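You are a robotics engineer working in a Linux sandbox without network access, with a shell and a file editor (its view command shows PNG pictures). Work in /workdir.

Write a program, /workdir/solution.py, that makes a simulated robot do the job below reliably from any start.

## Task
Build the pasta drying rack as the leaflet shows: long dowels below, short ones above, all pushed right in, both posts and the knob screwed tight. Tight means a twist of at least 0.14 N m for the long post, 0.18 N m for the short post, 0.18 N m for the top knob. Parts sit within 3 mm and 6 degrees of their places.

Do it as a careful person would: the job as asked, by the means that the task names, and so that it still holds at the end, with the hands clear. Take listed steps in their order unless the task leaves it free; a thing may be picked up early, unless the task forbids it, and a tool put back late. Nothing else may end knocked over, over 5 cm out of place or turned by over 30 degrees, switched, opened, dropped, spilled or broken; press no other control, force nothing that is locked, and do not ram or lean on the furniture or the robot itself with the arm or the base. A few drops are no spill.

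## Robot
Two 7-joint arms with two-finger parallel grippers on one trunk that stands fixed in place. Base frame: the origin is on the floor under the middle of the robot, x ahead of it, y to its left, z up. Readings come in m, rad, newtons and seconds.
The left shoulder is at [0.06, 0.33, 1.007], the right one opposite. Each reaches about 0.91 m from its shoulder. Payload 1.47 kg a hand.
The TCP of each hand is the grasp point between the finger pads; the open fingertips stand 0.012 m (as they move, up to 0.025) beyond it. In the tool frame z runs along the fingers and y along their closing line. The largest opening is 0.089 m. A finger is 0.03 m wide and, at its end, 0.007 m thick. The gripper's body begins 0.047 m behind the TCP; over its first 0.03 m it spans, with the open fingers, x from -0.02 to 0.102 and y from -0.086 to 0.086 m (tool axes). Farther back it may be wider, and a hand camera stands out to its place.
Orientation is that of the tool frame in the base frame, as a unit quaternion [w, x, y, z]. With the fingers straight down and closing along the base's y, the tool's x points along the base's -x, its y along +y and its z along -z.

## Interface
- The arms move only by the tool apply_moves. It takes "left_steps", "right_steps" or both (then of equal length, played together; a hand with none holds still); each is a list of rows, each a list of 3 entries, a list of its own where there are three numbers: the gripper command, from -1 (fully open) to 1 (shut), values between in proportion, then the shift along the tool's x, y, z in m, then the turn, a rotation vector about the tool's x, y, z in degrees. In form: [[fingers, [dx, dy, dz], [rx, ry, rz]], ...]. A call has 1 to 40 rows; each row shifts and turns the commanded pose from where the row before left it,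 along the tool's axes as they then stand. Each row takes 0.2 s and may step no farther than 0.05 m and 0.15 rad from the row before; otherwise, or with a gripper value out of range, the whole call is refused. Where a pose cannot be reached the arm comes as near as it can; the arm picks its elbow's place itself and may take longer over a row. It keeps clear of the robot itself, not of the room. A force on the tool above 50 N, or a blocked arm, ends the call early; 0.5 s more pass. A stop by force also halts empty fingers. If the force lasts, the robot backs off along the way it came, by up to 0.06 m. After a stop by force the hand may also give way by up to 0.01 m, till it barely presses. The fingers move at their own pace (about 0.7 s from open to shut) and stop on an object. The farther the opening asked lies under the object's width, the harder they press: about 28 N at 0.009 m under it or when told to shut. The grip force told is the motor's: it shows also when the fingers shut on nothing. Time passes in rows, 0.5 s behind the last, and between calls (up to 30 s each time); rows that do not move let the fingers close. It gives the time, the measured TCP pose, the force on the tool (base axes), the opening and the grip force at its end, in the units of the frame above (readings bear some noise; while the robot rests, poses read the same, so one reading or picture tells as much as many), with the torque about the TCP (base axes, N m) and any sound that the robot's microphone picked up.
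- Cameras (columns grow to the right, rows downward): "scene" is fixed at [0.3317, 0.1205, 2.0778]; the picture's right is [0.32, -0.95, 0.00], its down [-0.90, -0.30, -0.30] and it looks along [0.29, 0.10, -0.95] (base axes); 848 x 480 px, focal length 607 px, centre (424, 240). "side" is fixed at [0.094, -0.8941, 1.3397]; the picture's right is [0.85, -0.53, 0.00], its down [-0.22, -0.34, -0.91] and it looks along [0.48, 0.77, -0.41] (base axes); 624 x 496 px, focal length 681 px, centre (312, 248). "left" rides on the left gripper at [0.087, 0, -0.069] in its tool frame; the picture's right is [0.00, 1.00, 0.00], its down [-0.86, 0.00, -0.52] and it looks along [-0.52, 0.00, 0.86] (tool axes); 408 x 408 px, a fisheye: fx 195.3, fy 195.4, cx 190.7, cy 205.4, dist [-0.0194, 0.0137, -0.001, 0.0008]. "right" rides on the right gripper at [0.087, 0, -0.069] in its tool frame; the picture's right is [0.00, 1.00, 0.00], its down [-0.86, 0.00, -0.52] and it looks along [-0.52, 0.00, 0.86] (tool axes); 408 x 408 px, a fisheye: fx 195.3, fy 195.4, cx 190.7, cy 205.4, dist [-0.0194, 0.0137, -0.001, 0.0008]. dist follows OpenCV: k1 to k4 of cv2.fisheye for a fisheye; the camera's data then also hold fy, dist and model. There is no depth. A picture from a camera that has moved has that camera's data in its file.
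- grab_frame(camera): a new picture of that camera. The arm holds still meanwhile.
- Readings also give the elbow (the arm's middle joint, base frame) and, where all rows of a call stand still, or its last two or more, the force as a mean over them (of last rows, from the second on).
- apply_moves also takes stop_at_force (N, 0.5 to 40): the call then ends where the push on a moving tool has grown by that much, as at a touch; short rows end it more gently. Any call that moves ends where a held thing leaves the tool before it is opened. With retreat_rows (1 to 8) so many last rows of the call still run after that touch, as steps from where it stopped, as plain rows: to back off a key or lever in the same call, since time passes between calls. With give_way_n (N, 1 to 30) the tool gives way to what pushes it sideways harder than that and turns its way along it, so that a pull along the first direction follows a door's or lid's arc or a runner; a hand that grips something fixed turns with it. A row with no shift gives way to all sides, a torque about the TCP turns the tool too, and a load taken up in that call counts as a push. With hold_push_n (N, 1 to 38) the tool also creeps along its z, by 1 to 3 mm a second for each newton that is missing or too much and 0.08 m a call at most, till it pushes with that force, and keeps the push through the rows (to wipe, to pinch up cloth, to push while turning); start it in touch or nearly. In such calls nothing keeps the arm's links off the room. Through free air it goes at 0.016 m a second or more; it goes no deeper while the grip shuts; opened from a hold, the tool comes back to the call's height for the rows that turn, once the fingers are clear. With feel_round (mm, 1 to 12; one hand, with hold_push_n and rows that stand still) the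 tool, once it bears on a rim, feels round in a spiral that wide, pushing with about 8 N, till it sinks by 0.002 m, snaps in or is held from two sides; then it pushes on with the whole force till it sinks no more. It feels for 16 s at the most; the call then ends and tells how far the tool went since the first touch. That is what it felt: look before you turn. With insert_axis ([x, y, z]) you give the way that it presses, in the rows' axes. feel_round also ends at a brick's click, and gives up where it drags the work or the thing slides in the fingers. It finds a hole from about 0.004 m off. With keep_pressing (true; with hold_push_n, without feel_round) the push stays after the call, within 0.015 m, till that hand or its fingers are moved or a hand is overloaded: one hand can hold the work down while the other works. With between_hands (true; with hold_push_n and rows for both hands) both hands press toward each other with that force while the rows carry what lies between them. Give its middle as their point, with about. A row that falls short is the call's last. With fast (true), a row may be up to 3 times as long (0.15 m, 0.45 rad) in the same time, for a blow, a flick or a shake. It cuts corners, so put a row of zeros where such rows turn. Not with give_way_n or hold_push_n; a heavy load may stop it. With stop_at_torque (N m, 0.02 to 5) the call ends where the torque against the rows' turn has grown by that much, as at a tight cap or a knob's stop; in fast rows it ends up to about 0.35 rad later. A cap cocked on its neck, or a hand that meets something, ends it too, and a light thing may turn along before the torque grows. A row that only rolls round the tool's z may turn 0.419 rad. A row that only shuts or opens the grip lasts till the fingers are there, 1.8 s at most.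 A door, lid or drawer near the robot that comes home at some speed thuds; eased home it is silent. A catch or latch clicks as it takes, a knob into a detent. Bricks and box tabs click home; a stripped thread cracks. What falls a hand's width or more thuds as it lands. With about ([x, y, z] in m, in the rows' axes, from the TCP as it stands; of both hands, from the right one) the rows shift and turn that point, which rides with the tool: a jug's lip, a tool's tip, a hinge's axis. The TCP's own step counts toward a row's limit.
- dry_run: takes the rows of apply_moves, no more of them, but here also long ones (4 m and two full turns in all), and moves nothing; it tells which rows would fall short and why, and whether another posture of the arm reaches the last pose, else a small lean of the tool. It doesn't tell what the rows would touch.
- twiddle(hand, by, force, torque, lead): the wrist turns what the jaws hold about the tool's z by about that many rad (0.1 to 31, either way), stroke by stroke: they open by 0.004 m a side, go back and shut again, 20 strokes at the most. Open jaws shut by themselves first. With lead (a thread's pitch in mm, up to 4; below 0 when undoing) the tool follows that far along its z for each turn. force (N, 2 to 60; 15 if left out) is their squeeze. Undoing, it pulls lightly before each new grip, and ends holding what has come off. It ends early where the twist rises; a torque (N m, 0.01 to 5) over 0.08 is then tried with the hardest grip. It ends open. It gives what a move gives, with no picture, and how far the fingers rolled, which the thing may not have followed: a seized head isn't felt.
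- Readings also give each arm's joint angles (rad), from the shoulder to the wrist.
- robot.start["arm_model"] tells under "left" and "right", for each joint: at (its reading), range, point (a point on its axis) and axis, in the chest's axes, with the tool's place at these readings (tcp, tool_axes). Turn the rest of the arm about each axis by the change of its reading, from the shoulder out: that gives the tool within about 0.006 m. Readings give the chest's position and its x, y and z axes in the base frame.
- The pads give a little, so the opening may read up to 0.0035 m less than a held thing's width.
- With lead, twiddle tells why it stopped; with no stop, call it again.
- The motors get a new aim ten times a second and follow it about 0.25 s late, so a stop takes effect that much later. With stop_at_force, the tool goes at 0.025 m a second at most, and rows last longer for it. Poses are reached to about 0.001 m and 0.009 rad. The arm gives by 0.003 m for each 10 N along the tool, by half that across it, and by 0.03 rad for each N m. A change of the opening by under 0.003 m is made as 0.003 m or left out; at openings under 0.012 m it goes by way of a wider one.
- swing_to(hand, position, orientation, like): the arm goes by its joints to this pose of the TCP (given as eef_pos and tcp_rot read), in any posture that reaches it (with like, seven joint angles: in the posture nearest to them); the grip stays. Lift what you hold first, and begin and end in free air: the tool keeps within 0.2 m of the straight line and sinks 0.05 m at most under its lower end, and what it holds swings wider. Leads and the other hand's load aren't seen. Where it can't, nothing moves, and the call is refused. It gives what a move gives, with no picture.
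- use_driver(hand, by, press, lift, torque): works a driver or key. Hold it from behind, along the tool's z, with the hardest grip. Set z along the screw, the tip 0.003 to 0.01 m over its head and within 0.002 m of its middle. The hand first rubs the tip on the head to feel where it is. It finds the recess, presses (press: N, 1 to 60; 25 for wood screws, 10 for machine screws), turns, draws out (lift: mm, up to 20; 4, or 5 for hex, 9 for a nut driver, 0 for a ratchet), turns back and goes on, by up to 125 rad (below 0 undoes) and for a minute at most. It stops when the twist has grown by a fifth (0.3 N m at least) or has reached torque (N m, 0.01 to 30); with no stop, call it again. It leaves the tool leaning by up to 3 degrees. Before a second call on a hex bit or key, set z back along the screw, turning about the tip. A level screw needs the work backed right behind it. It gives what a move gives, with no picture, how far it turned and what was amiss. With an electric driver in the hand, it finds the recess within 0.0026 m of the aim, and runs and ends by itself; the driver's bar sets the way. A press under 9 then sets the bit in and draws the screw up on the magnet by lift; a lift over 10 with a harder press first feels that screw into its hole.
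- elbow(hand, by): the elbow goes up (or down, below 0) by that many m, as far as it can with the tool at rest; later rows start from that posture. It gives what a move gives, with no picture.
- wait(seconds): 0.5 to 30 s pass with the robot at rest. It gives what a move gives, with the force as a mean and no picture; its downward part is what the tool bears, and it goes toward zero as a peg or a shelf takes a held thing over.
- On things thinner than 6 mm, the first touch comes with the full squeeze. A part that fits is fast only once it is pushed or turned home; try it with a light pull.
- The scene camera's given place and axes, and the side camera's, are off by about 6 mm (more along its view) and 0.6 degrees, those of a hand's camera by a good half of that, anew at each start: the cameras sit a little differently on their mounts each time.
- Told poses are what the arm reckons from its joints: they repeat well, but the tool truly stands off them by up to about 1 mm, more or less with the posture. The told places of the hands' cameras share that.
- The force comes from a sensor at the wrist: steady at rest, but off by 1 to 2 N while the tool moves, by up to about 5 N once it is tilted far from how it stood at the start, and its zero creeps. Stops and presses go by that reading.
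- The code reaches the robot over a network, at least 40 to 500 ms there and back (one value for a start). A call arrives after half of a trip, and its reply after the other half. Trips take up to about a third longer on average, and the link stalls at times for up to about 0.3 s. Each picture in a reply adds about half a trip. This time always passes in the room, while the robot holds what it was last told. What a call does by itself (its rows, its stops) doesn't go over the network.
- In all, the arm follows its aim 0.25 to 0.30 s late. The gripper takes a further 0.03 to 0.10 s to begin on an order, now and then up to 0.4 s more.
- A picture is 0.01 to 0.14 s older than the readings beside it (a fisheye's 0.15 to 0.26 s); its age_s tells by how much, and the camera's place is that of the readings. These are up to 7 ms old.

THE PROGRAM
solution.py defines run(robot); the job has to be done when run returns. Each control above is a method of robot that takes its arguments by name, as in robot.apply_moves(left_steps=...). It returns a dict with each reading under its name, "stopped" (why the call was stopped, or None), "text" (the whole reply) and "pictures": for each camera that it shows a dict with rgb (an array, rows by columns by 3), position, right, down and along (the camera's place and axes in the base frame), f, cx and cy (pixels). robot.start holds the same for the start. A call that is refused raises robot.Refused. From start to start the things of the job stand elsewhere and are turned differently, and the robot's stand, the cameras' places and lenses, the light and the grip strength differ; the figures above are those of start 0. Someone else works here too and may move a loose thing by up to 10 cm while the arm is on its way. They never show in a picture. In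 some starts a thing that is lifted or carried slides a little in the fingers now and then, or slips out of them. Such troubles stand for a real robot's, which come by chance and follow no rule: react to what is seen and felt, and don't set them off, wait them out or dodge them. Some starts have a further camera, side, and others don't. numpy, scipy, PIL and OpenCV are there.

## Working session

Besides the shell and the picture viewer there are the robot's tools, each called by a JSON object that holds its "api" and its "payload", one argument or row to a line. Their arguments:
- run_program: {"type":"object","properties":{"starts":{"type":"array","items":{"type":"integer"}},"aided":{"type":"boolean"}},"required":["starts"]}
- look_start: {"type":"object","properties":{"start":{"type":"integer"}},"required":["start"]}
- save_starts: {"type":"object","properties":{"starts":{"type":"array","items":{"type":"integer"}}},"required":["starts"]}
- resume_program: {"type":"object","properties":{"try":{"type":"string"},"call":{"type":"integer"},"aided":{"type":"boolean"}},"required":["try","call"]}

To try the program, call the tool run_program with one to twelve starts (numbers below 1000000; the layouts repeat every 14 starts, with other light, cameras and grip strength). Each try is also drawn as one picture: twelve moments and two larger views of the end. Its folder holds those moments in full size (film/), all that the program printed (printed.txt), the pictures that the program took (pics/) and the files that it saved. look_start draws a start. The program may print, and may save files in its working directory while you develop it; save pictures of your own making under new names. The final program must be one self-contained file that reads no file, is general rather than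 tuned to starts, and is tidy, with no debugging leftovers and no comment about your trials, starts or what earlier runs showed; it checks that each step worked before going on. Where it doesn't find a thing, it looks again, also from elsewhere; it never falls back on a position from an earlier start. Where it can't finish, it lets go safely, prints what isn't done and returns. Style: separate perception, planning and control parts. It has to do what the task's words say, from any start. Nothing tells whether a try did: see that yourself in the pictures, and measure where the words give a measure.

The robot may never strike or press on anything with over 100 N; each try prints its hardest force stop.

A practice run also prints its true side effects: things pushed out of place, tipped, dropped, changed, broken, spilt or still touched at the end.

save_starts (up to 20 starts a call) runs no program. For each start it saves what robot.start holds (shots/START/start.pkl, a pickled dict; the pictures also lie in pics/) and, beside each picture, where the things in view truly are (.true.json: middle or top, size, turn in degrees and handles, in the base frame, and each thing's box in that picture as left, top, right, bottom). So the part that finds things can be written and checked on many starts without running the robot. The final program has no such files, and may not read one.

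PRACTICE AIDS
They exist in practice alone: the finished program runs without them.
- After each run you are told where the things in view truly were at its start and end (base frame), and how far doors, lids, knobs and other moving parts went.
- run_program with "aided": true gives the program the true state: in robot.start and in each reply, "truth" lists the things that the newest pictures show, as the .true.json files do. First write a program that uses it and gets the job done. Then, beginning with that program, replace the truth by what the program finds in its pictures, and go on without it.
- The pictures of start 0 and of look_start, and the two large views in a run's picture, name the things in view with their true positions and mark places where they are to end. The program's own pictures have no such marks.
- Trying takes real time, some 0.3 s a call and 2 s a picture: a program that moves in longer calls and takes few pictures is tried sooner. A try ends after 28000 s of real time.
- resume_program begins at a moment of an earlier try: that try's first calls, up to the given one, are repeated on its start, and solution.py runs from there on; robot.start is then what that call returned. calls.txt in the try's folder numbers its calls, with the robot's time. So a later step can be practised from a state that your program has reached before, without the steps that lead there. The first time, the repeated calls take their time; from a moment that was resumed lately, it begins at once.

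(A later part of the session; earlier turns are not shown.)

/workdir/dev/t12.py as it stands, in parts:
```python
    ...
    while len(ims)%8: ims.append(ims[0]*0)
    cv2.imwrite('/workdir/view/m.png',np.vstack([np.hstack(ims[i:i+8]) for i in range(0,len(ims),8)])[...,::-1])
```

```bash
cd /workdir; cat dev/hook.py dev/extra.py dev/mk.py dev/ed.py dev/t16.py dev/t26.py dev/lg.sh dev/lh.sh
```

```text
# ---------------------------------------------------------------- DEV
import base64, io, pickle, sys, time
np.set_printoptions(precision=1, suppress=True, linewidth=250)
KIND = {'drying rack foot': FOOT, 'hub': HUB, 'long post': LONG_POST, 'short post': SHORT_POST, 'top knob': KNOB, 'long dowel': LONG_DOWEL, 'short dowel': SHORT_DOWEL}
import builtins
LOG = open('log.txt', 'w')
def print(*a, **k):
    builtins.print(*a, **k, file=LOG, flush=True)
    if str(a[0]).startswith(('Could', 'Giving', 'The rack', 'calls')): builtins.print(' '.join(map(str, a))[:160])
class D: calls = 0; T = None; n = 0; t = 0; job = None
class Proxy:
    def __init__(s, r): s.r = r; s.start = r.start; s.Refused = r.Refused
    def __getattr__(s, n):
        f = getattr(s.r, n)
        def g(**a):
            try: r = f(**a)
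            except s.Refused as e: print('   ! refused', n, str(e)[:100]); raise
            D.calls += 1; D.t = r.get('time', D.t)
            if n == 'grab_frame': D.T = r.get('truth'); D.pic = r['pictures'][a['camera']]
            extra = [l for l in r['text'].split('\n') if l and not l.startswith(('stops so far', 'left_', 'right_', 'time', 'chest', 'left joints', 'right joints', 'truth'))]
            extra = [e for e in extra if not (('stop_at_force' in a or 'stop_at_torque' in a) and ('as was asked' in e or 'torque' in e))]
            if extra and n != 'grab_frame': print('   !', n, D.t, [e[:150] for e in extra])
            return r
        return g
def truth_of(thing):
    c = [t for t in D.T or [] if KIND.get(t['name']) is thing.kind]
    if not c: return None, None
    def place(t): return np.array(t['centre']) - (0 if thing.kind.lies else thing.axis * thing.kind.top / 2)
    t = min(c, key=lambda t: np.linalg.norm(place(t) - thing.place)); return place(t), t
def err(tag, thing):
    if thing is None: print('   ', tag, 'None'); return
    p, t = truth_of(thing); s = f'   {tag} #{D.n} {thing.kind.name}' + (f' sup {thing.support:.2f}' if thing.support else '')
    if p is None: print(s, thing.place * 1000); return
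    s += f' err {(thing.place - p) * 1000}'
    if thing.kind.lies: s += f" dyaw {wrap(angle_of(thing.axis) - t['yaw'] - 90, 180):.1f} slope {np.degrees(thing.axis[2]):.1f}"
    elif abs(thing.axis[2]) < 0.9999: s += f" lean {np.degrees(np.arccos(thing.axis[2])):.1f}"
    if t['tilt'] != (90 if thing.kind.lies else 0): s += f" TILT {t['tilt']}"
    print(s)
def patch(cls, name):
    def deco(f):
        old = getattr(cls, name); new = lambda *a, **k: f(old, *a, **k)
        setattr(cls, name, staticmethod(new) if isinstance(cls.__dict__[name], staticmethod) else new)
    return deco
class P(pickle.Pickler):
    def persistent_id(s, o): return o.name if isinstance(o, Kind) else ('cls', o.__name__) if o in (Thing, Tier, Rack) else None
    def persistent_id(s, o):
        if isinstance(o, Kind): return o.name
        if isinstance(o, type) and o in (Thing, Tier, Rack): return o.__name__
class U(pickle.Unpickler):
    def persistent_load(s, n): return {**{k.name: k for k in KIT}, 'Thing': Thing, 'Tier': Tier, 'Rack': Rack}[n]
def state(job):
    b = io.BytesIO(); P(b).dump({'job': {k: v for k, v in vars(job).items() if k not in ('body', 'eyes', 'hands', 'scene')}, 'eyes': {k: v for k, v in vars(job.eyes).items() if k not in ('body', 'sweeps')},
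        'hands': {s: {k: v for k, v in vars(h).items() if k not in ('body', 'chain')} for s, h in job.hands.items()}}); return b.getvalue()
@patch(Eyes, 'look')
def _(old, s, camera):
    v = old(s, camera); D.n += 1; v.n = D.n
    pic = dict(D.pic, rgb=cv2.imencode('.png', np.asarray(D.pic['rgb']))[1])
    pickle.dump({'pic': pic, 'camera': camera, 'state': {k: x for k, x in s.body.readings.items() if k not in ('pictures', 'arm_model', 'text')}, 'truth': D.T, 'job': state(D.job), 'by': [sys._getframe(i).f_code.co_name for i in (2, 3)]}, open(f'v{D.n:03d}.pkl', 'wb'))
    return v
@patch(Eyes, 'track')
def _(old, s, *a, **k):
    t = old(s, *a, **k); err('track', t); return t
@patch(Eyes, 'rack_place')
def _(old, s, view, rack, *a, **k):
    r = old(s, view, rack, *a, **k); part = rack.parts[-1]; part.place[:2] = r[:2]; p, t = truth_of(part)
    print('    rack', f'#{view.n}', *([] if p is None else [np.round(p[:2] * 1000).astype(int), (r - p)[:2] * 1000]))
    return r
@patch(Eyes, 'measure_load')
def _(old, view, hand):
    before = hand.load; t = old(view, hand); print('    load moved', (t.place - before.place) * 1000, end=''); err('', t); return t
@patch(Eyes, 'calibrate')
def _(old, s, camera, *a):
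    parts, table = old(s, camera, *a); m = s.mounts[camera]; print('   mount', camera, m[:3] * 1000, np.round(np.degrees(m[3:]), 2).tolist(), 'table %.4f' % table)
    for p in parts: err('calib', p)
    return parts, table
@patch(Eyes, 'set_table')
def _(old, s, z):
    old(s, z); print('    table %.4f' % z, {c: (np.round(m[:3] * 1000, 1).tolist(), np.round(np.degrees(m[3:]), 2).tolist()) for c, m in s.mounts.items()})
@patch(Job, 'hole_near')
def _(old, s, *a):
    r = old(s, *a); t = truth_of(s.rack.hub(s.rack.tiers[-1]))[1]; print('    hole %.1f' % r, t and 'err %.1f' % wrap(r - t['yaw'], 90)); return r
@patch(Squeeze, 'step')
def _(old, s, *a):
    r = old(s, *a)
    if s.force[-1] > 20: s.note = 'F %s yield %s' % (np.round(s.hand.force).astype(int), np.round(s.yielded * 1000).astype(int))
    return r
@patch(Squeeze, 'ease_off')
def _(old, s):
    print('    press', getattr(s, 'note', ''), ' '.join('%.1f/%.0f' % (d * 1000, f) for d, f in zip(s.way[1:], s.force[1:]))); old(s); print('    eased', (s.holder.place - s.holder.anchor[0]) * 1000, s.holder.force, 'w %.1f' % (s.holder.width * 1000))
@patch(Job, 'twist_home')
def _(old, hand, *a):
    r = old(hand, *a); print('    twist %.2f' % r, hand.force, 'q7 %.2f' % hand.joints[6]); return r
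@patch(Hand, 'roll')
def _(old, h, deg, *a, **k):
    w = h.wrist; r = old(h, deg, *a, **k)
    if 'stop_at_torque' in k: print('    stroke %.0f' % (h.wrist - w), np.round(h.force).astype(int), 'stop' if r else '')
    return r
@patch(View, 'spokes')
def _(old, v, centre, length, angles):
    r = old(v, centre, length, angles); T = [t for t in D.T or [] if 'dowel' in t['name'] and abs(t['centre'][2] - centre[2]) < 0.02]
    print('    spokes', r and round(r, 1), T and r is not None and 'err %.1f' % wrap(angles[0] + r - np.mean([angles[0] + wrap(t['yaw'] - angles[0], 90) for t in T]), 90)); return r
_fit = fit
def fit(things, *a, **k):
    r = _fit(things, *a, **k)
    if sys._getframe(1).f_code.co_name == 'on_top': err('on', things[0])
    return r
@patch(Hand, 'move')
def _(old, h, place, *a, **k):
    r = old(h, place, *a, **k)
    if 'stop_at_force' in k and (r or np.linalg.norm(h.force) > 3): print('    guarded', h.side[0], 'stop' if r else 'end', 'short by', (h.place - place) * 1000, 'F', h.force)
    return r
@patch(Eyes, 'newest_dowel')
def _(old, views, rack):
    d = old(views, rack); tier = rack.tiers[-1]; p, t = truth_of(d); h, ht = truth_of(rack.hub(tier))
    print('    OUT %.1f' % (rack.sticks_out(d) * 1000) + (' sag %.1f' % -np.degrees(d.axis[2]) if len(views) > 1 else ''), *([] if p is None or h is None else ['true %.1f tilt %d yaw %.0f' % ((np.linalg.norm((p - h)[:2]) - tier.home) * 1000, t['tilt'], wrap(t['yaw'] - ht['yaw'], 90))])); return d
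@patch(Eyes, 'pin_down')
def _(old, s, views, guess):
    t = old(s, views, guess); print('    guess', guess.centre * 1000, 'lying' if guess.lying else 'up', '%.2f' % guess.support, end=''); err('pin', t)
    if t: print('    axis', np.round(t.axis, 2).tolist(), t.centre * 1000)
    return t
@patch(Job, 'choose')
def _(old, s, *a):
    p, g = old(s, *a)
    if g.flaw > 0.008 or abs(g.pitch - 45) > 1: print('    grasp', g.hand.side, 'h %.0f p %.0f skew %.0f along %.3f flaw %.3f' % (g.heading, g.pitch, g.skew, g.along, g.flaw))
    return p, g
@patch(Hand, 'grips')
def _(old, h, width, *a):
    r = old(h, width, *a)
    if not r and h.fingers > 0.99: print('    width %.1f not %.1f' % (h.width * 1000, width * 1000))
    return r
@patch(Job, 'lay_down')
def _(old, s, hand, side):
    old(s, hand, side); print('    laid down at', hand.place * 1000)
@patch(Job, 'draw_rack')
def _(old, s):
    print('    DRAW from', s.rack.place * 1000); old(s); print('    DRAWN to', s.rack.place * 1000)
@patch(Job, 'stagger_error')
def _(old, *a):
    r = old(*a); print('    stagger %.1f' % r); return r
@patch(Job, 'steps')
def _(old, job):
    D.job = job
    if RESUME:
        st = U(io.BytesIO(base64.b64decode(RESUME))).load(); vars(job).update(st['job']); vars(job.eyes).update(st['eyes'])
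        for s, h in job.hands.items(): vars(h).update(st['hands'][s])
    def wrapped(i, name, action):
        def f(*a):
            print(f'== {i} {name} call {D.calls} t {D.t:.0f} cpu {time.process_time():.0f}')
            D.step = i
            if not job.tries: open(f's{i:02d}.state', 'wb').write(state(job))
            return action(*a)
        return f
    return [(n, wrapped(i, n, a), *r) for i, (n, a, *r) in enumerate(old(job))][FIRST:LAST]
_run = run
def run(robot):
    D.calls = CALL0; _run(Proxy(robot)); print('calls', D.calls, 't', D.t)
    if D.job.spot is not None: print('spot', D.job.spot * 1000)

DROPS = {14: 1, 16: 1, 20: 1, 27: 1}
@patch(Hand, 'travel')
def _(old, h, place, axes, *a, **k):
    if h.held is not None and DROPS.get(D.step):
        DROPS[D.step] -= 1
        rng = np.random.default_rng(int(abs(h.body.robot.start['left_eef_pos'][0]) * 1e4) + D.step)
        share = rng.uniform(0, 0.9)
        old(h, h.place + share * (place - h.place), h.pose[1] @ rotation_matrix(share * rotation_vector(h.pose[1].T @ axes)))
        print('    INJECT drop at', h.load.centre * 1000, 'share %.1f' % share)
        h.open(h.width + 0.012); h.rest(3); h.close()
        h.body.robot.grab_frame(camera='scene'); k_ = h.held.kind
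        print('    now', [(np.round(np.array(t['centre']) * 1000).astype(int).tolist(), t['tilt'], round(t['yaw'])) for t in D.T or [] if KIND.get(t['name']) is k_])
    return old(h, place, axes, *a, **k)
MOVES = {4: (0.0, 0.035), 8: (0.0, -0.035), 14: (0.03, 0.02), 22: (-0.03, -0.02), 27: (0.0, -0.03)}
D.n_step = -1
@patch(Job, 'get_ready')
def _(old, job):
    if not job.tries:
        D.n_step += 1
        if D.n_step in MOVES: job.spot = job.spot + [*MOVES[D.n_step], 0]
    old(job)
"""mk.py final | mk.py dev [last] | mk.py resume RUN step [last]"""
import sys,glob,re,base64
src=''.join(open(f).read() for f in sorted(glob.glob('/workdir/dev/src/*.py')))
src=re.sub(r'\n{4,}','\n\n\n',src)
a=sys.argv[1:]
if a[0]!='final':
    first,last,res,call=0,None,None,0
    if a[0]=='dev' and len(a)>1: last=int(a[1])
    if a[0]=='resume':
        d=f'/workdir/runs/{a[1]}'; first=int(a[2]); last=int(a[3]) if len(a)>3 else None
        res=base64.b64encode(open(f'{d}/s{first:02d}.state','rb').read()).decode()
        call=int(re.search(rf'== {first} .*? call (\d+)',open(d+'/log.txt').read()).group(1)); print(d,'call',call)
    src+=f'\nFIRST, LAST, RESUME, CALL0 = {first}, {last}, {res!r}, {call}\n'+open('/workdir/dev/hook.py').read()
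    import os
    if os.path.exists('/workdir/dev/extra.py'): src+=open('/workdir/dev/extra.py').read(); print('with extra')
open('/workdir/solution.py','w').write(src); compile(src,'s','exec')
import re
S='/workdir/dev/src/'
F={'head':S+'00_head.py','parts':S+'10_parts.py','percep':S+'20_percep.py','plan':S+'30_plan.py','control':S+'40_control.py','job':S+'50_job.py','hook':'/workdir/dev/hook.py'}
def sub(f,a,b,n=1):
    f=F[f]; s=open(f).read(); assert s.count(a)>=1,(f,a); assert n==0 or s.count(a)==n,(f,a,s.count(a)); open(f,'w').write(s.replace(a,b))
def method(f,name,new):
    """replace a def (with its decorators) by new text"""
    f=F[f]; s=open(f).read()
    m=list(re.finditer(rf'^( *)((?:@\w+\n *)*)(?:def|class) {name}\b',s,re.M)); assert len(m)==1,(name,len(m)); m=m[0]
    ind=len(m.group(1)); end=re.compile(rf'\n+(?=^ {{0,{ind}}}\S)|\n*\Z',re.M).search(s,m.end()).start()
    if new=='': s=s[:m.start()]+s[end:].lstrip('\n')
    else: s=s[:m.start()]+new.strip('\n')+s[end:]
    open(f,'w').write(s)
exec(open('/workdir/dev/t14.py').read().split("OLD=None")[0])
import os
def shot(s,cam='scene'):
    st=pickle.load(open(f'/workdir/shots/{s}/start.pkl','rb')); p=st['pictures'][cam]
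    v=View(p,np.zeros(6),grippers(st) if cam!='scene' else ()); v.raw=np.asarray(p['rgb']); v.state=st
    v.T=json.load(open(f'/workdir/shots/{s}/pics/000_{cam}.true.json'))['things']; v.truth=true_things(v.T); return v
def bare_eyes():
    hands={n:types.SimpleNamespace(chain=types.SimpleNamespace(shoulder=np.array([0.06,0.33*g,1.0])),held=None) for n,g in (('left',1),('right',-1))}
    return Eyes(types.SimpleNamespace(hands=hands))
exec(open('/workdir/dev/t16.py').read())
import re
cases=[]
for d in sorted(glob.glob('/workdir/runs/04[679]_start*')):
    for m in re.finditer(r'guess \[(.*?)\] (\w+) \S+ +pin #(\d+) ([a-z ]+) sup',open(d+'/log.txt').read()):
        k=KIND[m.group(4)]; n=int(m.group(3)); vs=[]
        for i in (n-2,n-1,n):
            v=loadv(d+'/v%03d.pkl'%i)
            if v.by[0]=='inspect': vs.append(v)
        c=np.array(m.group(1).split(),float)/1000
        cases.append((d[14:],n,k,c,m.group(2),vs))
if __name__=='__main__':
  for name,n,k,c,ly,vs in cases:
    if k is not HUB: continue
    e=eyes_for(vs[0]); J=vs[0].job['job']; alike=[t for t in J['rack'].things+J['loose'] if t.kind.wood==k.wood]
    T=min([t for t in vs[-1].T if KIND.get(t['name']) is k],key=lambda t:np.linalg.norm(t['centre']-c))
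    if T['tilt']==90: continue
    views=[v.without(alike) for v in vs]; res=[]
    for axes in ([UP],[UP+0.3*bearing(a) for a in range(0,360,60)]):
        th=[]
        for rise,ax in product((-0.005,0,0.006,0.012),unit(np.array(axes))):
            t=Thing(k,at_height(T['centre'],0.758+rise)-ax*k.middle,ax); fit([t],views,[doubt((0.004,0.004,0.005),np.ones(3)*(0.05 if len(axes)>1 else 0.003))]); th.append(t)
        t=max(th,key=lambda t:t.support); res.append('%.2f dz %5.1f lean %2.0f'%(t.support,(t.centre[2]-T['centre'][2])*1000,np.degrees(np.arccos(t.axis[2]))))
    print(name,n,'true',T['tilt'],'cam z %.2f'%vs[0].place[2],res)
# lg.sh RUN START [from step]
awk -v f=${3:-0} '/^== /{on=($2>=f)} on' /workdir/runs/$1_start$2/log.txt | sed 's/  */ /g; s/\[ /[/g; s/ \]/]/g; s/track //; s/ sup / /; s/ err / /; s/ cpu [0-9]*//; s/long /L/; s/short /S/; s/guarded //; s/short by//' | awk '/^==/{printf "\n%s |", $0; next} {printf "%s;", $0}' | cut -c1-${4:-900}; echo
# lh.sh RUN START from to [width]: log without routine looks
sh /workdir/dev/lg.sh $1 $2 $3 3000 | awk -v t=$4 '$2<=t' | sed 's/stroke [^;]*;//g; s/ on #[^;]*;//g; s/ call [0-9]*//; s/Could not [^:]*: /!! /; s/the commanded pose is now the measured one//' | cut -c1-${5:-700}
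```

```bash
cd /workdir; python dev/mk.py final; wc -l solution.py
```

```text
1955 solution.py
```

{"api": "run_program", "payload": {
  "starts": [1000,1001,1002,1003]
}}

```text
start 1000: the program ran to its end; ended at 1861 s after 1332 calls; force stops 0; side effects: none; picture: runs/050_start1000/film.png
truly, at the start (base frame, m): drying rack foot middle [0.692, 0.055, 0.757], turned 117.0 degrees; hub middle [0.63, 0.255, 0.758], turned -91.0 degrees; long dowel middle [0.691, 0.319, 0.761], turned -91.0 degrees; long dowel middle [0.692, 0.359, 0.761], turned -91.0 degrees; long dowel middle [0.692, 0.399, 0.761], turned -91.0 degrees; long dowel middle [0.693, 0.439, 0.761], turned -91.0 degrees; hub middle [0.611, -0.167, 0.758], turned -83.0 degrees; short dowel middle [0.679, -0.224, 0.761], turned -83.0 degrees; short dowel middle [0.683, -0.264, 0.761], turned -83.0 degrees; short dowel middle [0.688, -0.304, 0.761], turned -83.0 degrees; short dowel middle [0.693, -0.343, 0.761], turned -83.0 degrees; long post middle [0.815, 0.257, 0.816], turned -91.0 degrees; short post middle [0.796, -0.15, 0.795], turned -83.0 degrees; top knob middle [0.706, -0.161, 0.763], turned -83.0 degrees
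truly, at the end (base frame, m): drying rack foot middle [0.606, 0.048, 0.757], turned 121.0 degrees; hub middle [0.606, 0.048, 0.88], turned 133.0 degrees; long dowel middle [0.671, 0.107, 0.878], turned 132.0 degrees; long dowel middle [0.665, -0.017, 0.878], turned 42.0 degrees; long dowel middle [0.541, -0.012, 0.88], turned -48.0 degrees; long dowel middle [0.545, 0.111, 0.879], turned -136.0 degrees; hub middle [0.606, 0.048, 0.968], turned 2.0 degrees; short dowel middle [0.674, 0.049, 0.967], turned 91.0 degrees; short dowel middle [0.603, 0.116, 0.967], turned -178.0 degrees; short dowel middle [0.538, 0.046, 0.967], turned -89.0 degrees; short dowel middle [0.608, -0.02, 0.968], turned 2.0 degrees; long post middle [0.606, 0.048, 0.834], turned -138.0 degrees; short post middle [0.606, 0.048, 0.943], turned -87.0 degrees; top knob middle [0.606, 0.048, 0.999], turned -66.0 degrees
Could not push long dowel 2 in: the dowel does not go home.
The rack is built.

start 1001: the program ran to its end; ended at 1734 s after 1484 calls; force stops 0; side effects: pr long0 on the floor; picture: runs/050_start1001/film.png
truly, at the start (base frame, m): drying rack foot middle [0.677, 0.011, 0.757], turned 163.0 degrees; hub middle [0.649, 0.206, 0.758], turned -90.0 degrees; long dowel middle [0.709, 0.271, 0.761], turned -90.0 degrees; long dowel middle [0.709, 0.311, 0.761], turned -90.0 degrees; long dowel middle [0.71, 0.351, 0.761], turned -90.0 degrees; long dowel middle [0.71, 0.391, 0.761], turned -90.0 degrees; hub middle [0.67, -0.188, 0.758], turned -100.0 degrees; short dowel middle [0.718, -0.263, 0.761], turned -100.0 degrees; short dowel middle [0.711, -0.302, 0.761], turned -100.0 degrees; short dowel middle [0.705, -0.342, 0.761], turned -100.0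 degrees; short dowel middle [0.698, -0.381, 0.761], turned -100.0 degrees; long post middle [0.834, 0.211, 0.816], turned -90.0 degrees; short post middle [0.852, -0.225, 0.795], turned -100.0 degrees; top knob middle [0.763, -0.21, 0.763], turned -100.0 degrees
truly, at the end (base frame, m): drying rack foot middle [0.598, 0.018, 0.757], turned 124.0 degrees; hub middle [0.598, 0.018, 0.88], turned -172.0 degrees; long dowel middle [0.403, 0.147, 0.005], turned 49.0 degrees; long dowel middle [0.685, 0.028, 0.879], turned 96.0 degrees; long dowel middle [0.61, -0.069, 0.879], turned 8.0 degrees; long dowel middle [0.511, 0.006, 0.88], turned -82.0 degrees; hub middle [0.67, -0.193, 0.758], turned -99.0 degrees; short dowel middle [0.72, -0.27, 0.761], turned -98.0 degrees; short dowel middle [0.714, -0.31, 0.761], turned -98.0 degrees; short dowel middle [0.708, -0.35, 0.761], turned -98.0 degrees; short dowel middle [0.702, -0.389, 0.761], turned -98.0 degrees; long post middle [0.598, 0.018, 0.834], turned -160.0 degrees; short post middle [0.852, -0.228, 0.795], turned -98.0 degrees; top knob middle [0.763, -0.213, 0.763], turned -99.0 degrees; juice glass middle [0.6, 0.8, 0.945], turned -90.0 degrees
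Could not push long dowel 1 in: the dowel does not go home.
Could not push long dowel 1 in: the dowel does not show in the hub.
Could not push long dowel 1 in: the dowel does not go home.
Could not push long dowel 2 in: the dowel does not go home.
Could not push long dowel 2 in: the dowel does not go home.
Could not push long dowel 4 in: the long dowel is not where it was.
Could not push long dowel 4 in: no long dowel is to be seen.
Could not push long dowel 4 in: no long dowel is to be seen.
Could not push long dowel 4 in: no long dowel is to be seen.
Could not push long dowel 4 in: no long dowel is to be seen.
Could not push long dowel 4 in: no long dowel is to be seen.
Giving up. Not done: push long dowel 4 in; turn the hub on; set the short post on; screw the short post tight; slide a hub onto the short post; turn a hole of that hub to the side; push short dowel 1 in; turn the hub on; push short dowel 2 in; turn the hub on; push short dowel 3 in; turn the hub on; push short dowel 4 in; turn the hub on; stagger the tiers; set the top knob on; screw the top knob tight; take the hands away

start 1002: the program ran to its end; ended at 1525 s after 1280 calls; force stops 0; side effects: none; picture: runs/050_start1002/film.png
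truly, at the start (base frame, m): drying rack foot middle [0.691, 0.124, 0.757], turned -77.0 degrees; hub middle [0.604, 0.346, 0.758], turned -87.0 degrees; long dowel middle [0.66, 0.414, 0.761], turned -87.0 degrees; long dowel middle [0.657, 0.454, 0.761], turned -87.0 degrees; long dowel middle [0.655, 0.494, 0.761], turned -87.0 degrees; long dowel middle [0.652, 0.534, 0.761], turned -87.0 degrees; hub middle [0.629, -0.053, 0.758], turned -94.0 degrees; short dowel middle [0.685, -0.122, 0.761], turned -94.0 degrees; short dowel middle [0.682, -0.162, 0.761], turned -94.0 degrees; short dowel middle [0.68, -0.202, 0.761], turned -94.0 degrees; short dowel middle [0.677, -0.242, 0.761], turned -94.0 degrees; long post middle [0.788, 0.362, 0.816], turned -87.0 degrees; short post middle [0.813, -0.07, 0.795], turned -94.0 degrees; top knob middle [0.724, -0.064, 0.763], turned -94.0 degrees
truly, at the end (base frame, m): drying rack foot middle [0.6, 0.116, 0.757], turned -59.0 degrees; hub middle [0.6, 0.116, 0.88], turned 133.0 degrees; long dowel middle [0.664, 0.176, 0.878], turned 133.0 degrees; long dowel middle [0.658, 0.05, 0.88], turned 41.0 degrees; long dowel middle [0.537, 0.054, 0.878], turned -45.0 degrees; long dowel middle [0.539, 0.18, 0.878], turned -136.0 degrees; hub middle [0.6, 0.116, 0.968], turned -2.0 degrees; short dowel middle [0.668, 0.115, 0.968], turned 90.0 degrees; short dowel middle [0.601, 0.184, 0.969], turned 180.0 degrees; short dowel middle [0.532, 0.118, 0.968], turned -92.0 degrees; short dowel middle [0.599, 0.048, 0.967], turned -1.0 degrees; long post middle [0.6, 0.116, 0.834], turned -112.0 degrees; short post middle [0.6, 0.116, 0.943], turned -87.0 degrees; top knob middle [0.6, 0.116, 0.999], turned -137.0 degrees
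The rack is built.

start 1003: the program ran to its end; ended at 1482 s after 1215 calls; force stops 0; side effects: none; picture: runs/050_start1003/film.png
truly, at the start (base frame, m): drying rack foot middle [0.715, 0.052, 0.757], turned -154.0 degrees; hub middle [0.65, 0.242, 0.758], turned -89.0 degrees; long dowel middle [0.709, 0.307, 0.761], turned -89.0 degrees; long dowel middle [0.709, 0.347, 0.761], turned -89.0 degrees; long dowel middle [0.708, 0.387, 0.761], turned -89.0 degrees; long dowel middle [0.708, 0.427, 0.761], turned -89.0 degrees; hub middle [0.637, -0.145, 0.758], turned -94.0 degrees; short dowel middle [0.692, -0.214, 0.761], turned -94.0 degrees; short dowel middle [0.69, -0.254, 0.761], turned -94.0 degrees; short dowel middle [0.687, -0.294, 0.761], turned -94.0 degrees; short dowel middle [0.684, -0.334, 0.761], turned -94.0 degrees; long post middle [0.835, 0.249, 0.816], turned -89.0 degrees; short post middle [0.822, -0.163, 0.795], turned -94.0 degrees; top knob middle [0.732, -0.157, 0.763], turned -94.0 degrees
truly, at the end (base frame, m): drying rack foot middle [0.593, 0.042, 0.757], turned -152.0 degrees; hub middle [0.593, 0.042, 0.88], turned 137.0 degrees; long dowel middle [0.652, 0.108, 0.878], turned 139.0 degrees; long dowel middle [0.658, -0.018, 0.878], turned 48.0 degrees; long dowel middle [0.533, -0.022, 0.88], turned -43.0 degrees; long dowel middle [0.53, 0.104, 0.878], turned -135.0 degrees; hub middle [0.593, 0.041, 0.968], turned 0.0 degrees; short dowel middle [0.661, 0.044, 0.968], turned 92.0 degrees; short dowel middle [0.594, 0.11, 0.968], turned 179.0 degrees; short dowel middle [0.525, 0.041, 0.969], turned -90.0 degrees; short dowel middle [0.595, -0.027, 0.969], turned 2.0 degrees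; long post middle [0.593, 0.042, 0.834], turned -124.0 degrees; short post middle [0.593, 0.042, 0.943], turned -79.0 degrees; top knob middle [0.593, 0.042, 0.999], turned -98.0 degrees
truly, parts that move: white pizza box left side turns from 90 (shut) to 0 (open) degrees: 0 at the start, 0 to 0 on the way, 0 at the end; white pizza box left front ear turns from 90 (shut) to 0 (open) degrees: -0 at the start, -0 to -0 on the way, -0 at the end; white pizza box left back ear turns from 90 (shut) to 0 (open) degrees: 0 at the start, 0 to 0 on the way, 0 at the end
The rack is built.
```

```bash
cd /workdir; ls runs/050_start1001 | head; ls runs/050_start1001/pics | wc -l; head -5 runs/050_start1001/calls.txt; cat runs/050_start1001/printed.txt | head -5
```

```text
calls.txt
film
film.png
pics
printed.txt
solution.py
412
1 0.8 s apply_moves
2 2.3 s swing_to
3 3.7 s swing_to
4 5.6 s swing_to
5 6.4 s apply_moves
Could not push long dowel 1 in: the dowel does not go home.
Could not push long dowel 1 in: the dowel does not show in the hub.
Could not push long dowel 1 in: the dowel does not go home.
Could not push long dowel 2 in: the dowel does not go home.
Could not push long dowel 2 in: the dowel does not go home.
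```

View /workdir/runs/050_start1001/film.png

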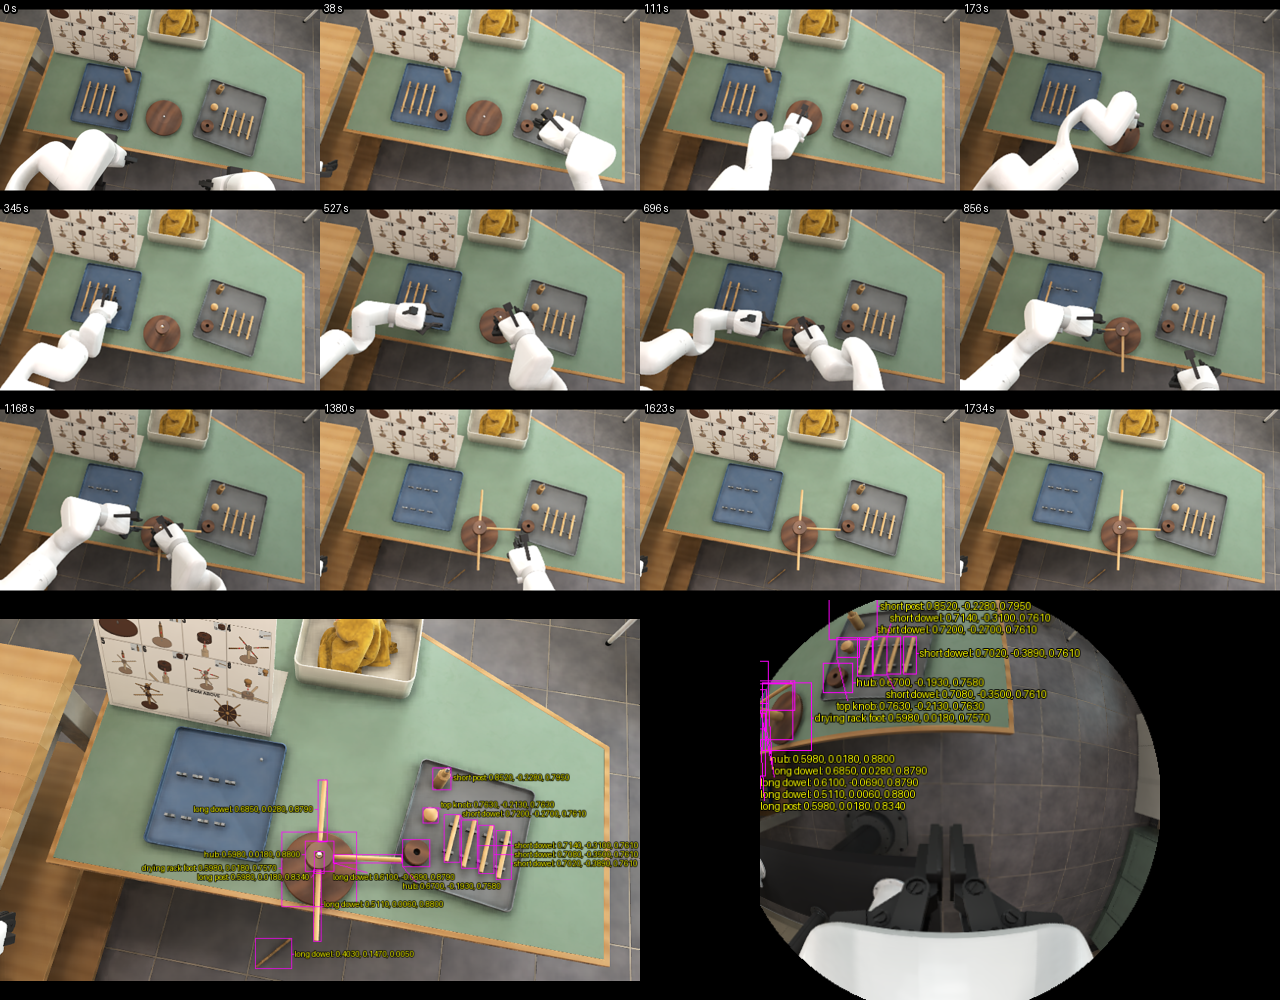

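```bash
cd /workdir; ls runs/050_start1001/pics | head -8; awk '$2>340 && $2<560' runs/050_start1001/calls.txt | grep -n grab | tr '\n' ';'; ls runs/050_start1001/pics/*.png | sed 's/.*\///' | sed -n '20,75p' | tr '\n' ' '; cat dev/t21.py; cat runs/050_start1001/pics/$(ls runs/050_start1001/pics | grep json | sed -n 30p)
```

```text
000_left.json
000_left.png
000_right.json
000_right.png
000_scene.json
000_scene.png
000_side.json
000_side.png
15:281 359.9 s grab_frame;17:283 361.0 s grab_frame;20:286 363.3 s grab_frame;24:290 367.8 s grab_frame;31:297 374.0 s grab_frame;57:323 399.5 s grab_frame;60:326 401.8 s grab_frame;68:334 412.6 s grab_frame;72:338 417.0 s grab_frame;81:347 425.5 s grab_frame;84:350 428.9 s grab_frame;119:385 463.5 s grab_frame;122:388 466.9 s grab_frame;187:453 534.6 s grab_frame;195:461 544.7 s grab_frame;206:472 557.3 s grab_frame;1012_left.png 1020_right.png 1032_right.png 1038_left.png 1054_left.png 1057_left.png 1073_left.png 1075_right.png 1078_left.png 1082_right.png 1089_left.png 1118_left.png 1121_left.png 112_left.png 1136_left.png 1144_scene.png 1149_right.png 1152_right.png 1155_right.png 1161_left.png 1164_left.png 1167_left.png 1173_right.png 1177_right.png 1182_right.png 1185_right.png 118_left.png 1190_left.png 1194_left.png 1198_left.png 1204_right.png 1207_right.png 1210_right.png 1213_right.png 1217_right.png 121_left.png 1225_scene.png 1229_right.png 1232_right.png 1235_right.png 1240_left.png 1243_left.png 1246_left.png 1251_right.png 1256_left.png 1259_left.png 1263_left.png 1269_right.png 1272_right.png 1276_right.png 1279_right.png 1283_right.png 1289_left.png 1292_left.png 1296_left.png 1302_right.png exec(open('/workdir/dev/t16.py').read())
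run=int(sys.argv[1]); ims=[];labs=[]
for a in sys.argv[2:]:
    s,n=map(int,a.split('/'))
    try: v=V(run,s,n); ims.append(cv2.resize(v.raw,(408,408)) if v.camera=='scene' else v.raw); labs.append(f'{s}/{n} {v.camera} {v.by[1]}')
    except Exception as e: print(s,n,e)
mont(ims,cols=min(4,len(ims)) if len(ims)!=6 else 3,s=1.0,labels=labs)
{"position": [0.5779, 0.1356, 1.0074], "right": [-0.9891, -0.1475, -0.0023], "down": [-0.1429, 0.9618, -0.2336], "along": [0.0367, -0.2306, -0.9724], "f": 195.3, "cx": 190.7, "cy": 205.4, "fy": 195.4, "dist": [-0.0194, 0.0137, -0.001, 0.0008], "model": "fisheye", "age_s": 0.204}
```

```bash
cd /workdir; cat > dev/pm.py <<'E'
"""pm.py RUN_startS call call ... : montage of a try's own pictures"""
import sys,glob,cv2,numpy as np
d='/workdir/runs/'+sys.argv[1]; ims=[]
for n in sys.argv[2:]:
    f=glob.glob(f'{d}/pics/{int(n):03d}_*.png')[0]; im=cv2.resize(cv2.imread(f),(408,408)); cv2.putText(im,f.split('/')[-1][:-4],(3,14),0,.5,(0,255,255),1); ims.append(im)
c=min(4,len(ims))
while len(ims)%c: ims.append(ims[0]*0)
cv2.imwrite('/workdir/view/m.png',np.vstack([np.hstack(ims[i:i+c]) for i in range(0,len(ims),c)]))
E
python dev/pm.py 050_start1001 286 290 297 323 326 334 338 347 350 385 388 453; awk '$1>=290 && $1<=475' runs/050_start1001/calls.txt | awk '{printf "%s:%s%s ", $1, $2, substr($4,1,1)}'
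```

```text
290:367.8g 291:368.6a 292:369.6a 293:370.4a 294:371.2a 295:372.9a 296:373.9w 297:374.0g 298:374.8a 299:376.6a 300:377.4a 301:378.2a 302:378.9a 303:381.0a 304:381.8a 305:382.6a 306:383.4a 307:384.1a 308:384.9a 309:385.7a 310:386.5a 311:387.3a 312:388.1a 313:389.0a 314:390.2a 315:391.0a 316:391.9a 317:392.9a 318:394.6s 319:396.1s 320:397.1s 321:398.4a 322:399.5w 323:399.5g 324:400.7s 325:401.7w 326:401.8g 327:402.6a 328:405.1s 329:406.7s 330:407.4a 331:409.9s 332:411.5s 333:412.5w 334:412.6g 335:414.1s 336:415.9s 337:417.0w 338:417.0g 339:417.9a 340:418.9a 341:419.6a 342:420.6a 343:422.3a 344:423.4a 345:424.4s 346:425.5w 347:425.5g 348:427.8a 349:428.8w 350:428.9g 351:431.3s 352:432.5a 353:433.4a 354:434.2a 355:435.0a 356:436.8a 357:438.0a 358:438.8a 359:439.6a 360:440.3a 361:441.1a 362:441.9a 363:442.7a 364:443.7a 365:444.5a 366:445.2a 367:446.0a 368:446.8a 369:447.6a 370:448.4a 371:449.2a 372:450.0a 373:450.8a 374:451.6a 375:452.5a 376:453.3a 377:454.1a 378:455.1a 379:456.5a 380:458.1a 381:459.1a 382:461.2s 383:462.4a 384:463.5w 385:463.5g 386:465.8a 387:466.8w 388:466.9g 389:469.3s 390:470.5a 391:471.5a 392:472.3a 393:473.0a 394:474.8a 395:476.0a 396:476.8a 397:477.6a 398:478.3a 399:479.1a 400:479.9a 401:480.7a 402:481.6a 403:483.0a 404:483.8a 405:484.6a 406:485.4a 407:486.2a 408:487.0a 409:487.8a 410:488.5a 411:490.0a 412:491.3a 413:492.1a 414:493.0a 415:493.8a 416:495.2a 417:496.0a 418:496.8a 419:497.6a 420:498.4a 421:499.9a 422:500.7a 423:501.5a 424:502.3a 425:503.0a 426:503.8a 427:505.1a 428:506.5a 429:507.3a 430:508.1a 431:508.8a 432:509.6a 433:510.7a 434:511.5a 435:512.5a 436:513.3a 437:514.0a 438:514.9a 439:516.3a 440:518.1a 441:520.0a 442:521.8a 443:522.6a 444:523.6a 445:524.8a 446:526.0a 447:527.1a 448:529.5s 449:531.0s 450:532.3s 451:533.5a 452:534.5w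 453:534.6g 454:535.5a 455:537.1s 456:538.7s 457:539.5a 458:541.8s 459:543.6s 460:544.6w 461:544.7g 462:545.6a 463:546.8a 464:547.6a 465:549.3a 466:551.9a 467:552.7a 468:553.5a 469:554.4a 470:556.2a 471:557.3w 472:557.3g 473:559.4s 474:561.7s 475:562.5a Traceback (most recent call last):
  File "/workdir/dev/pm.py", line 5, in <module>
    f=glob.glob(f'{d}/pics/{int(n):03d}_*.png')[0]; im=cv2.resize(cv2.imread(f),(408,408)); cv2.putText(im,f.split('/')[-1][:-4],(3,14),0,.5,(0,255,255),1); ims.append(im)
      ~~~~~~~~~~~~~~~~~~~~~~~~~~~~~~~~~~~~~~~~~^^^
IndexError: list index out of range
```

View /workdir/view/m.png

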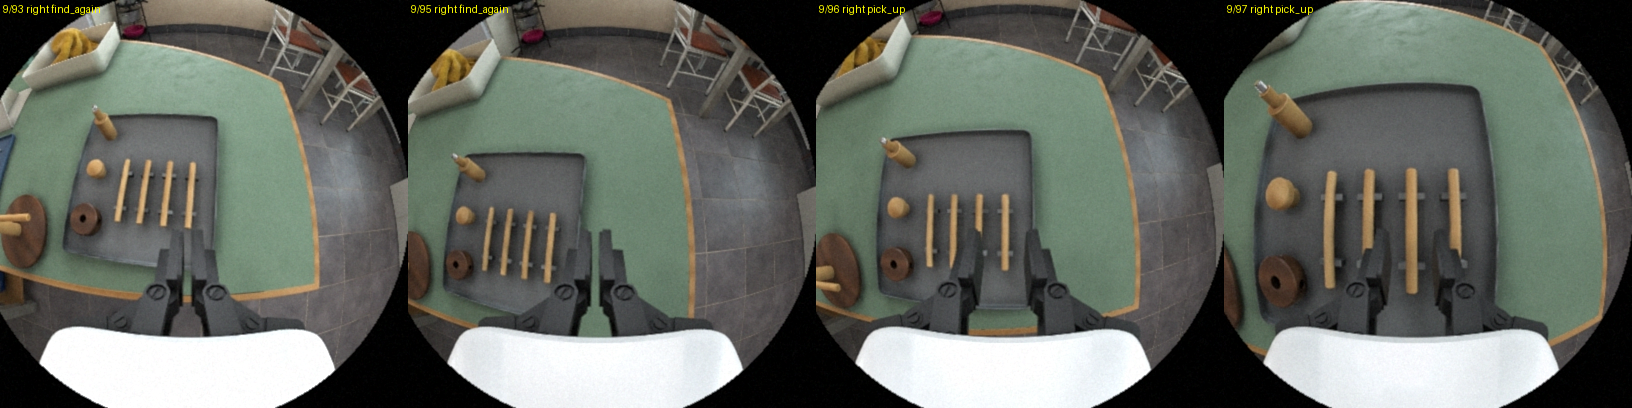

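```bash
cd /workdir; ls runs/050_start1001/pics/*.png | sed 's/.*\///; s/.png//' | sort -n | sed -n '28,56p' | tr '\n' ' '; echo; grep grab runs/050_start1001/calls.txt | sed -n '25,53p' | awk '{printf "%s ", $1}'
```

```text
224_left 241_left 243_right 266_right 269_left 277_left 291_left 301_left 304_left 320_left 322_right 326_left 330_right 337_left 364_left 367_left 376_left 380_right 389_left 393_left 429_left 432_left 500_left 508_right 520_right 526_scene 530_left 533_left 536_left 
207 209 230 233 240 254 263 266 281 283 286 290 297 323 326 334 338 347 350 385 388 453 461 472 478 482 485 488 491 
```

```bash
cd /workdir; python dev/pm.py 050_start1001 326 337 364 367 376 380 389 393 429 432 500 508
```

```text
(no output)
```

View /workdir/view/m.png

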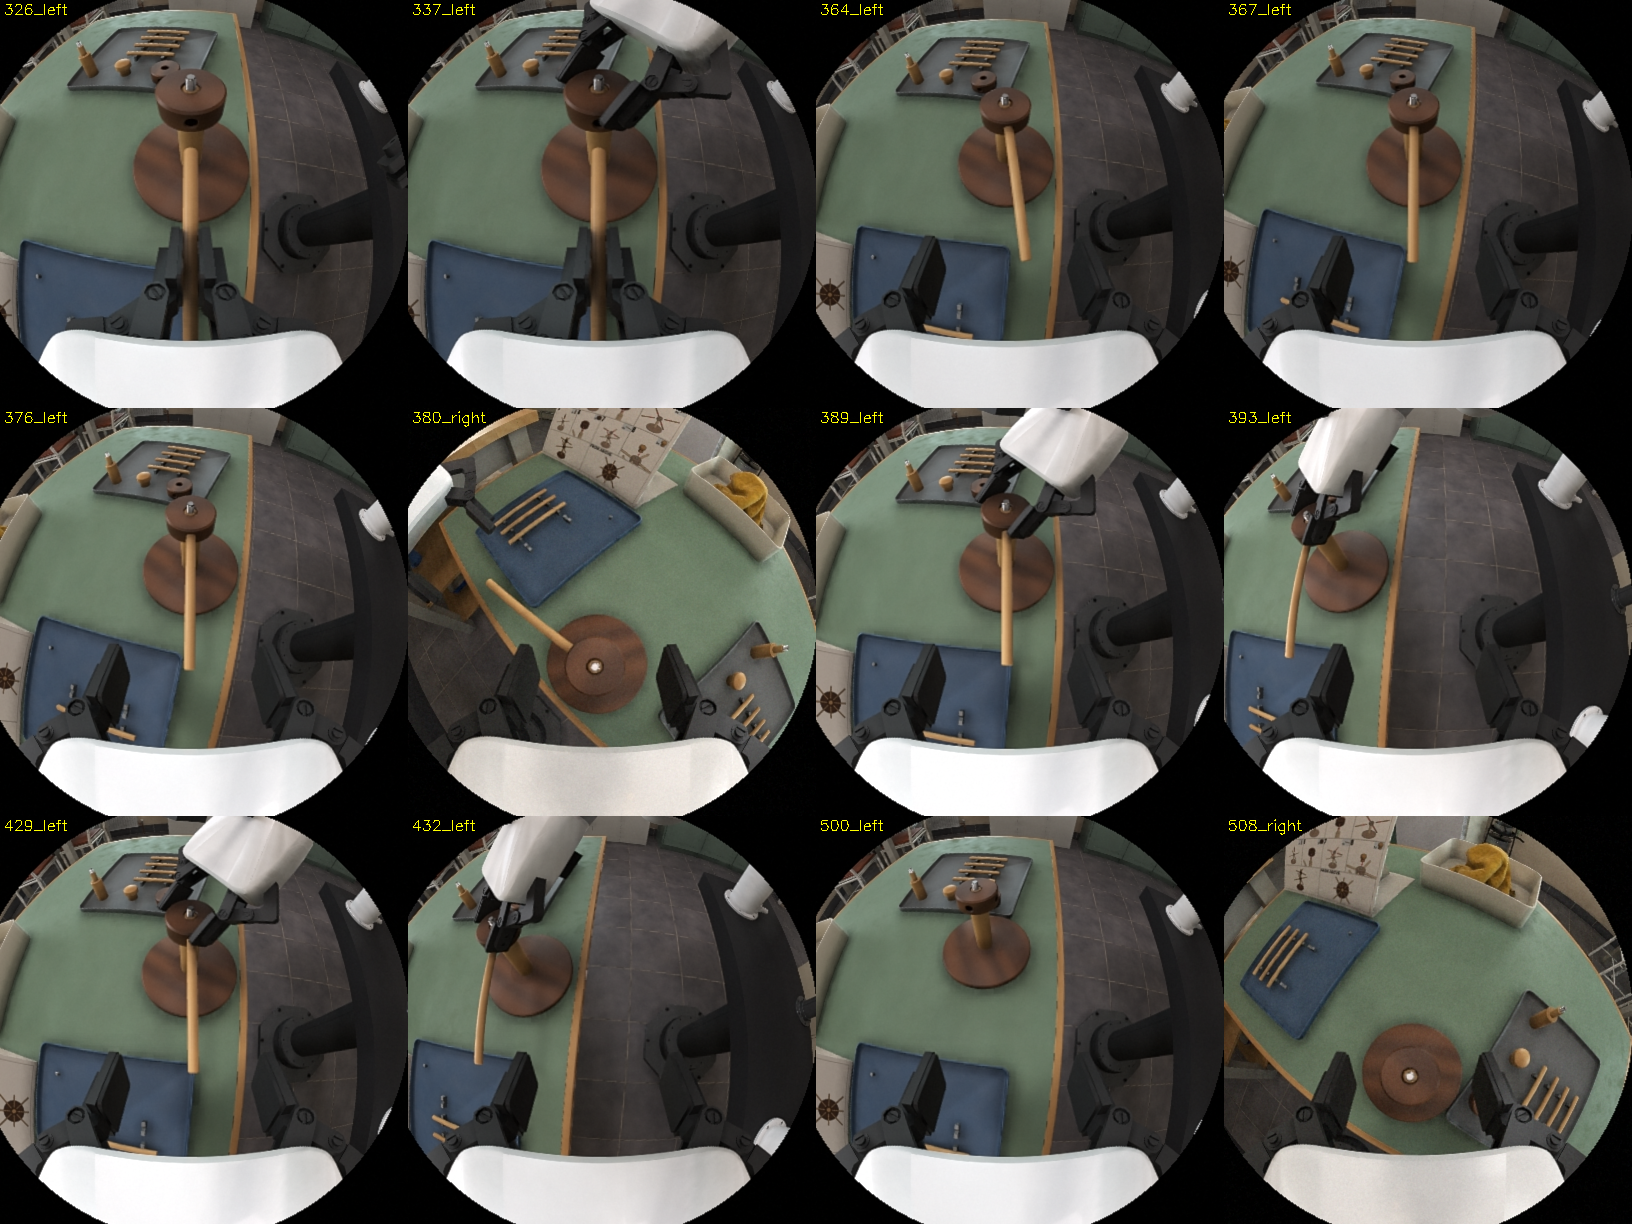

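```bash
cd /workdir; mv dev/extra.py dev/extra_drops.py; python dev/mk.py dev 10
```

```text
(no output)
```

{"api": "run_program", "payload": {
  "starts": [1001],
  "aided": true
}}

```text
start 1001: the program ran to its end; ended at 745 s after 650 calls; force stops 0; side effects: none; picture: runs/051_start1001/film.png
truly, at the start (base frame, m): drying rack foot middle [0.677, 0.011, 0.757], turned 163.0 degrees; hub middle [0.649, 0.206, 0.758], turned -90.0 degrees; long dowel middle [0.709, 0.271, 0.761], turned -90.0 degrees; long dowel middle [0.709, 0.311, 0.761], turned -90.0 degrees; long dowel middle [0.71, 0.351, 0.761], turned -90.0 degrees; long dowel middle [0.71, 0.391, 0.761], turned -90.0 degrees; hub middle [0.67, -0.188, 0.758], turned -100.0 degrees; short dowel middle [0.718, -0.263, 0.761], turned -100.0 degrees; short dowel middle [0.711, -0.302, 0.761], turned -100.0 degrees; short dowel middle [0.705, -0.342, 0.761], turned -100.0 degrees; short dowel middle [0.698, -0.381, 0.761], turned -100.0 degrees; long post middle [0.834, 0.211, 0.816], turned -90.0 degrees; short post middle [0.852, -0.225, 0.795], turned -100.0 degrees; top knob middle [0.763, -0.21, 0.763], turned -100.0 degrees
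truly, at the end (base frame, m): drying rack foot middle [0.651, -0.082, 0.757], turned -175.0 degrees; hub middle [0.597, -0.067, 0.772], turned -131.0 degrees; long dowel middle [0.532, -0.008, 0.758], turned -132.0 degrees; long dowel middle [0.657, 0.007, 0.773], turned 141.0 degrees; long dowel middle [0.709, 0.347, 0.761], turned -90.0 degrees; long dowel middle [0.709, 0.387, 0.761], turned -90.0 degrees; hub middle [0.666, -0.218, 0.758], turned -95.0 degrees; short dowel middle [0.721, -0.29, 0.761], turned -94.0 degrees; short dowel middle [0.717, -0.33, 0.761], turned -94.0 degrees; short dowel middle [0.714, -0.37, 0.761], turned -94.0 degrees; short dowel middle [0.711, -0.409, 0.761], turned -94.0 degrees; long post middle [0.651, -0.082, 0.834], turned -100.0 degrees; short post middle [0.85, -0.239, 0.795], turned -95.0 degrees; top knob middle [0.76, -0.232, 0.763], turned -95.0 degrees; juice glass middle [0.6, 0.8, 0.945], turned -90.0 degrees
Could not push long dowel 2 in: the dowel does not go home.
Could not push long dowel 2 in: the dowel does not go home.
Could not push long dowel 2 in: the dowel does not show in the hub.
Could not push long dowel 2 in: the fingers have missed the hub.
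Could not push long dowel 2 in: the fingers have missed the hub.
Could not push long dowel 2 in: the fingers have missed the hub.
Giving up. Not done: push long dowel 2 in; turn the hub on
calls 650 t 744.5
```

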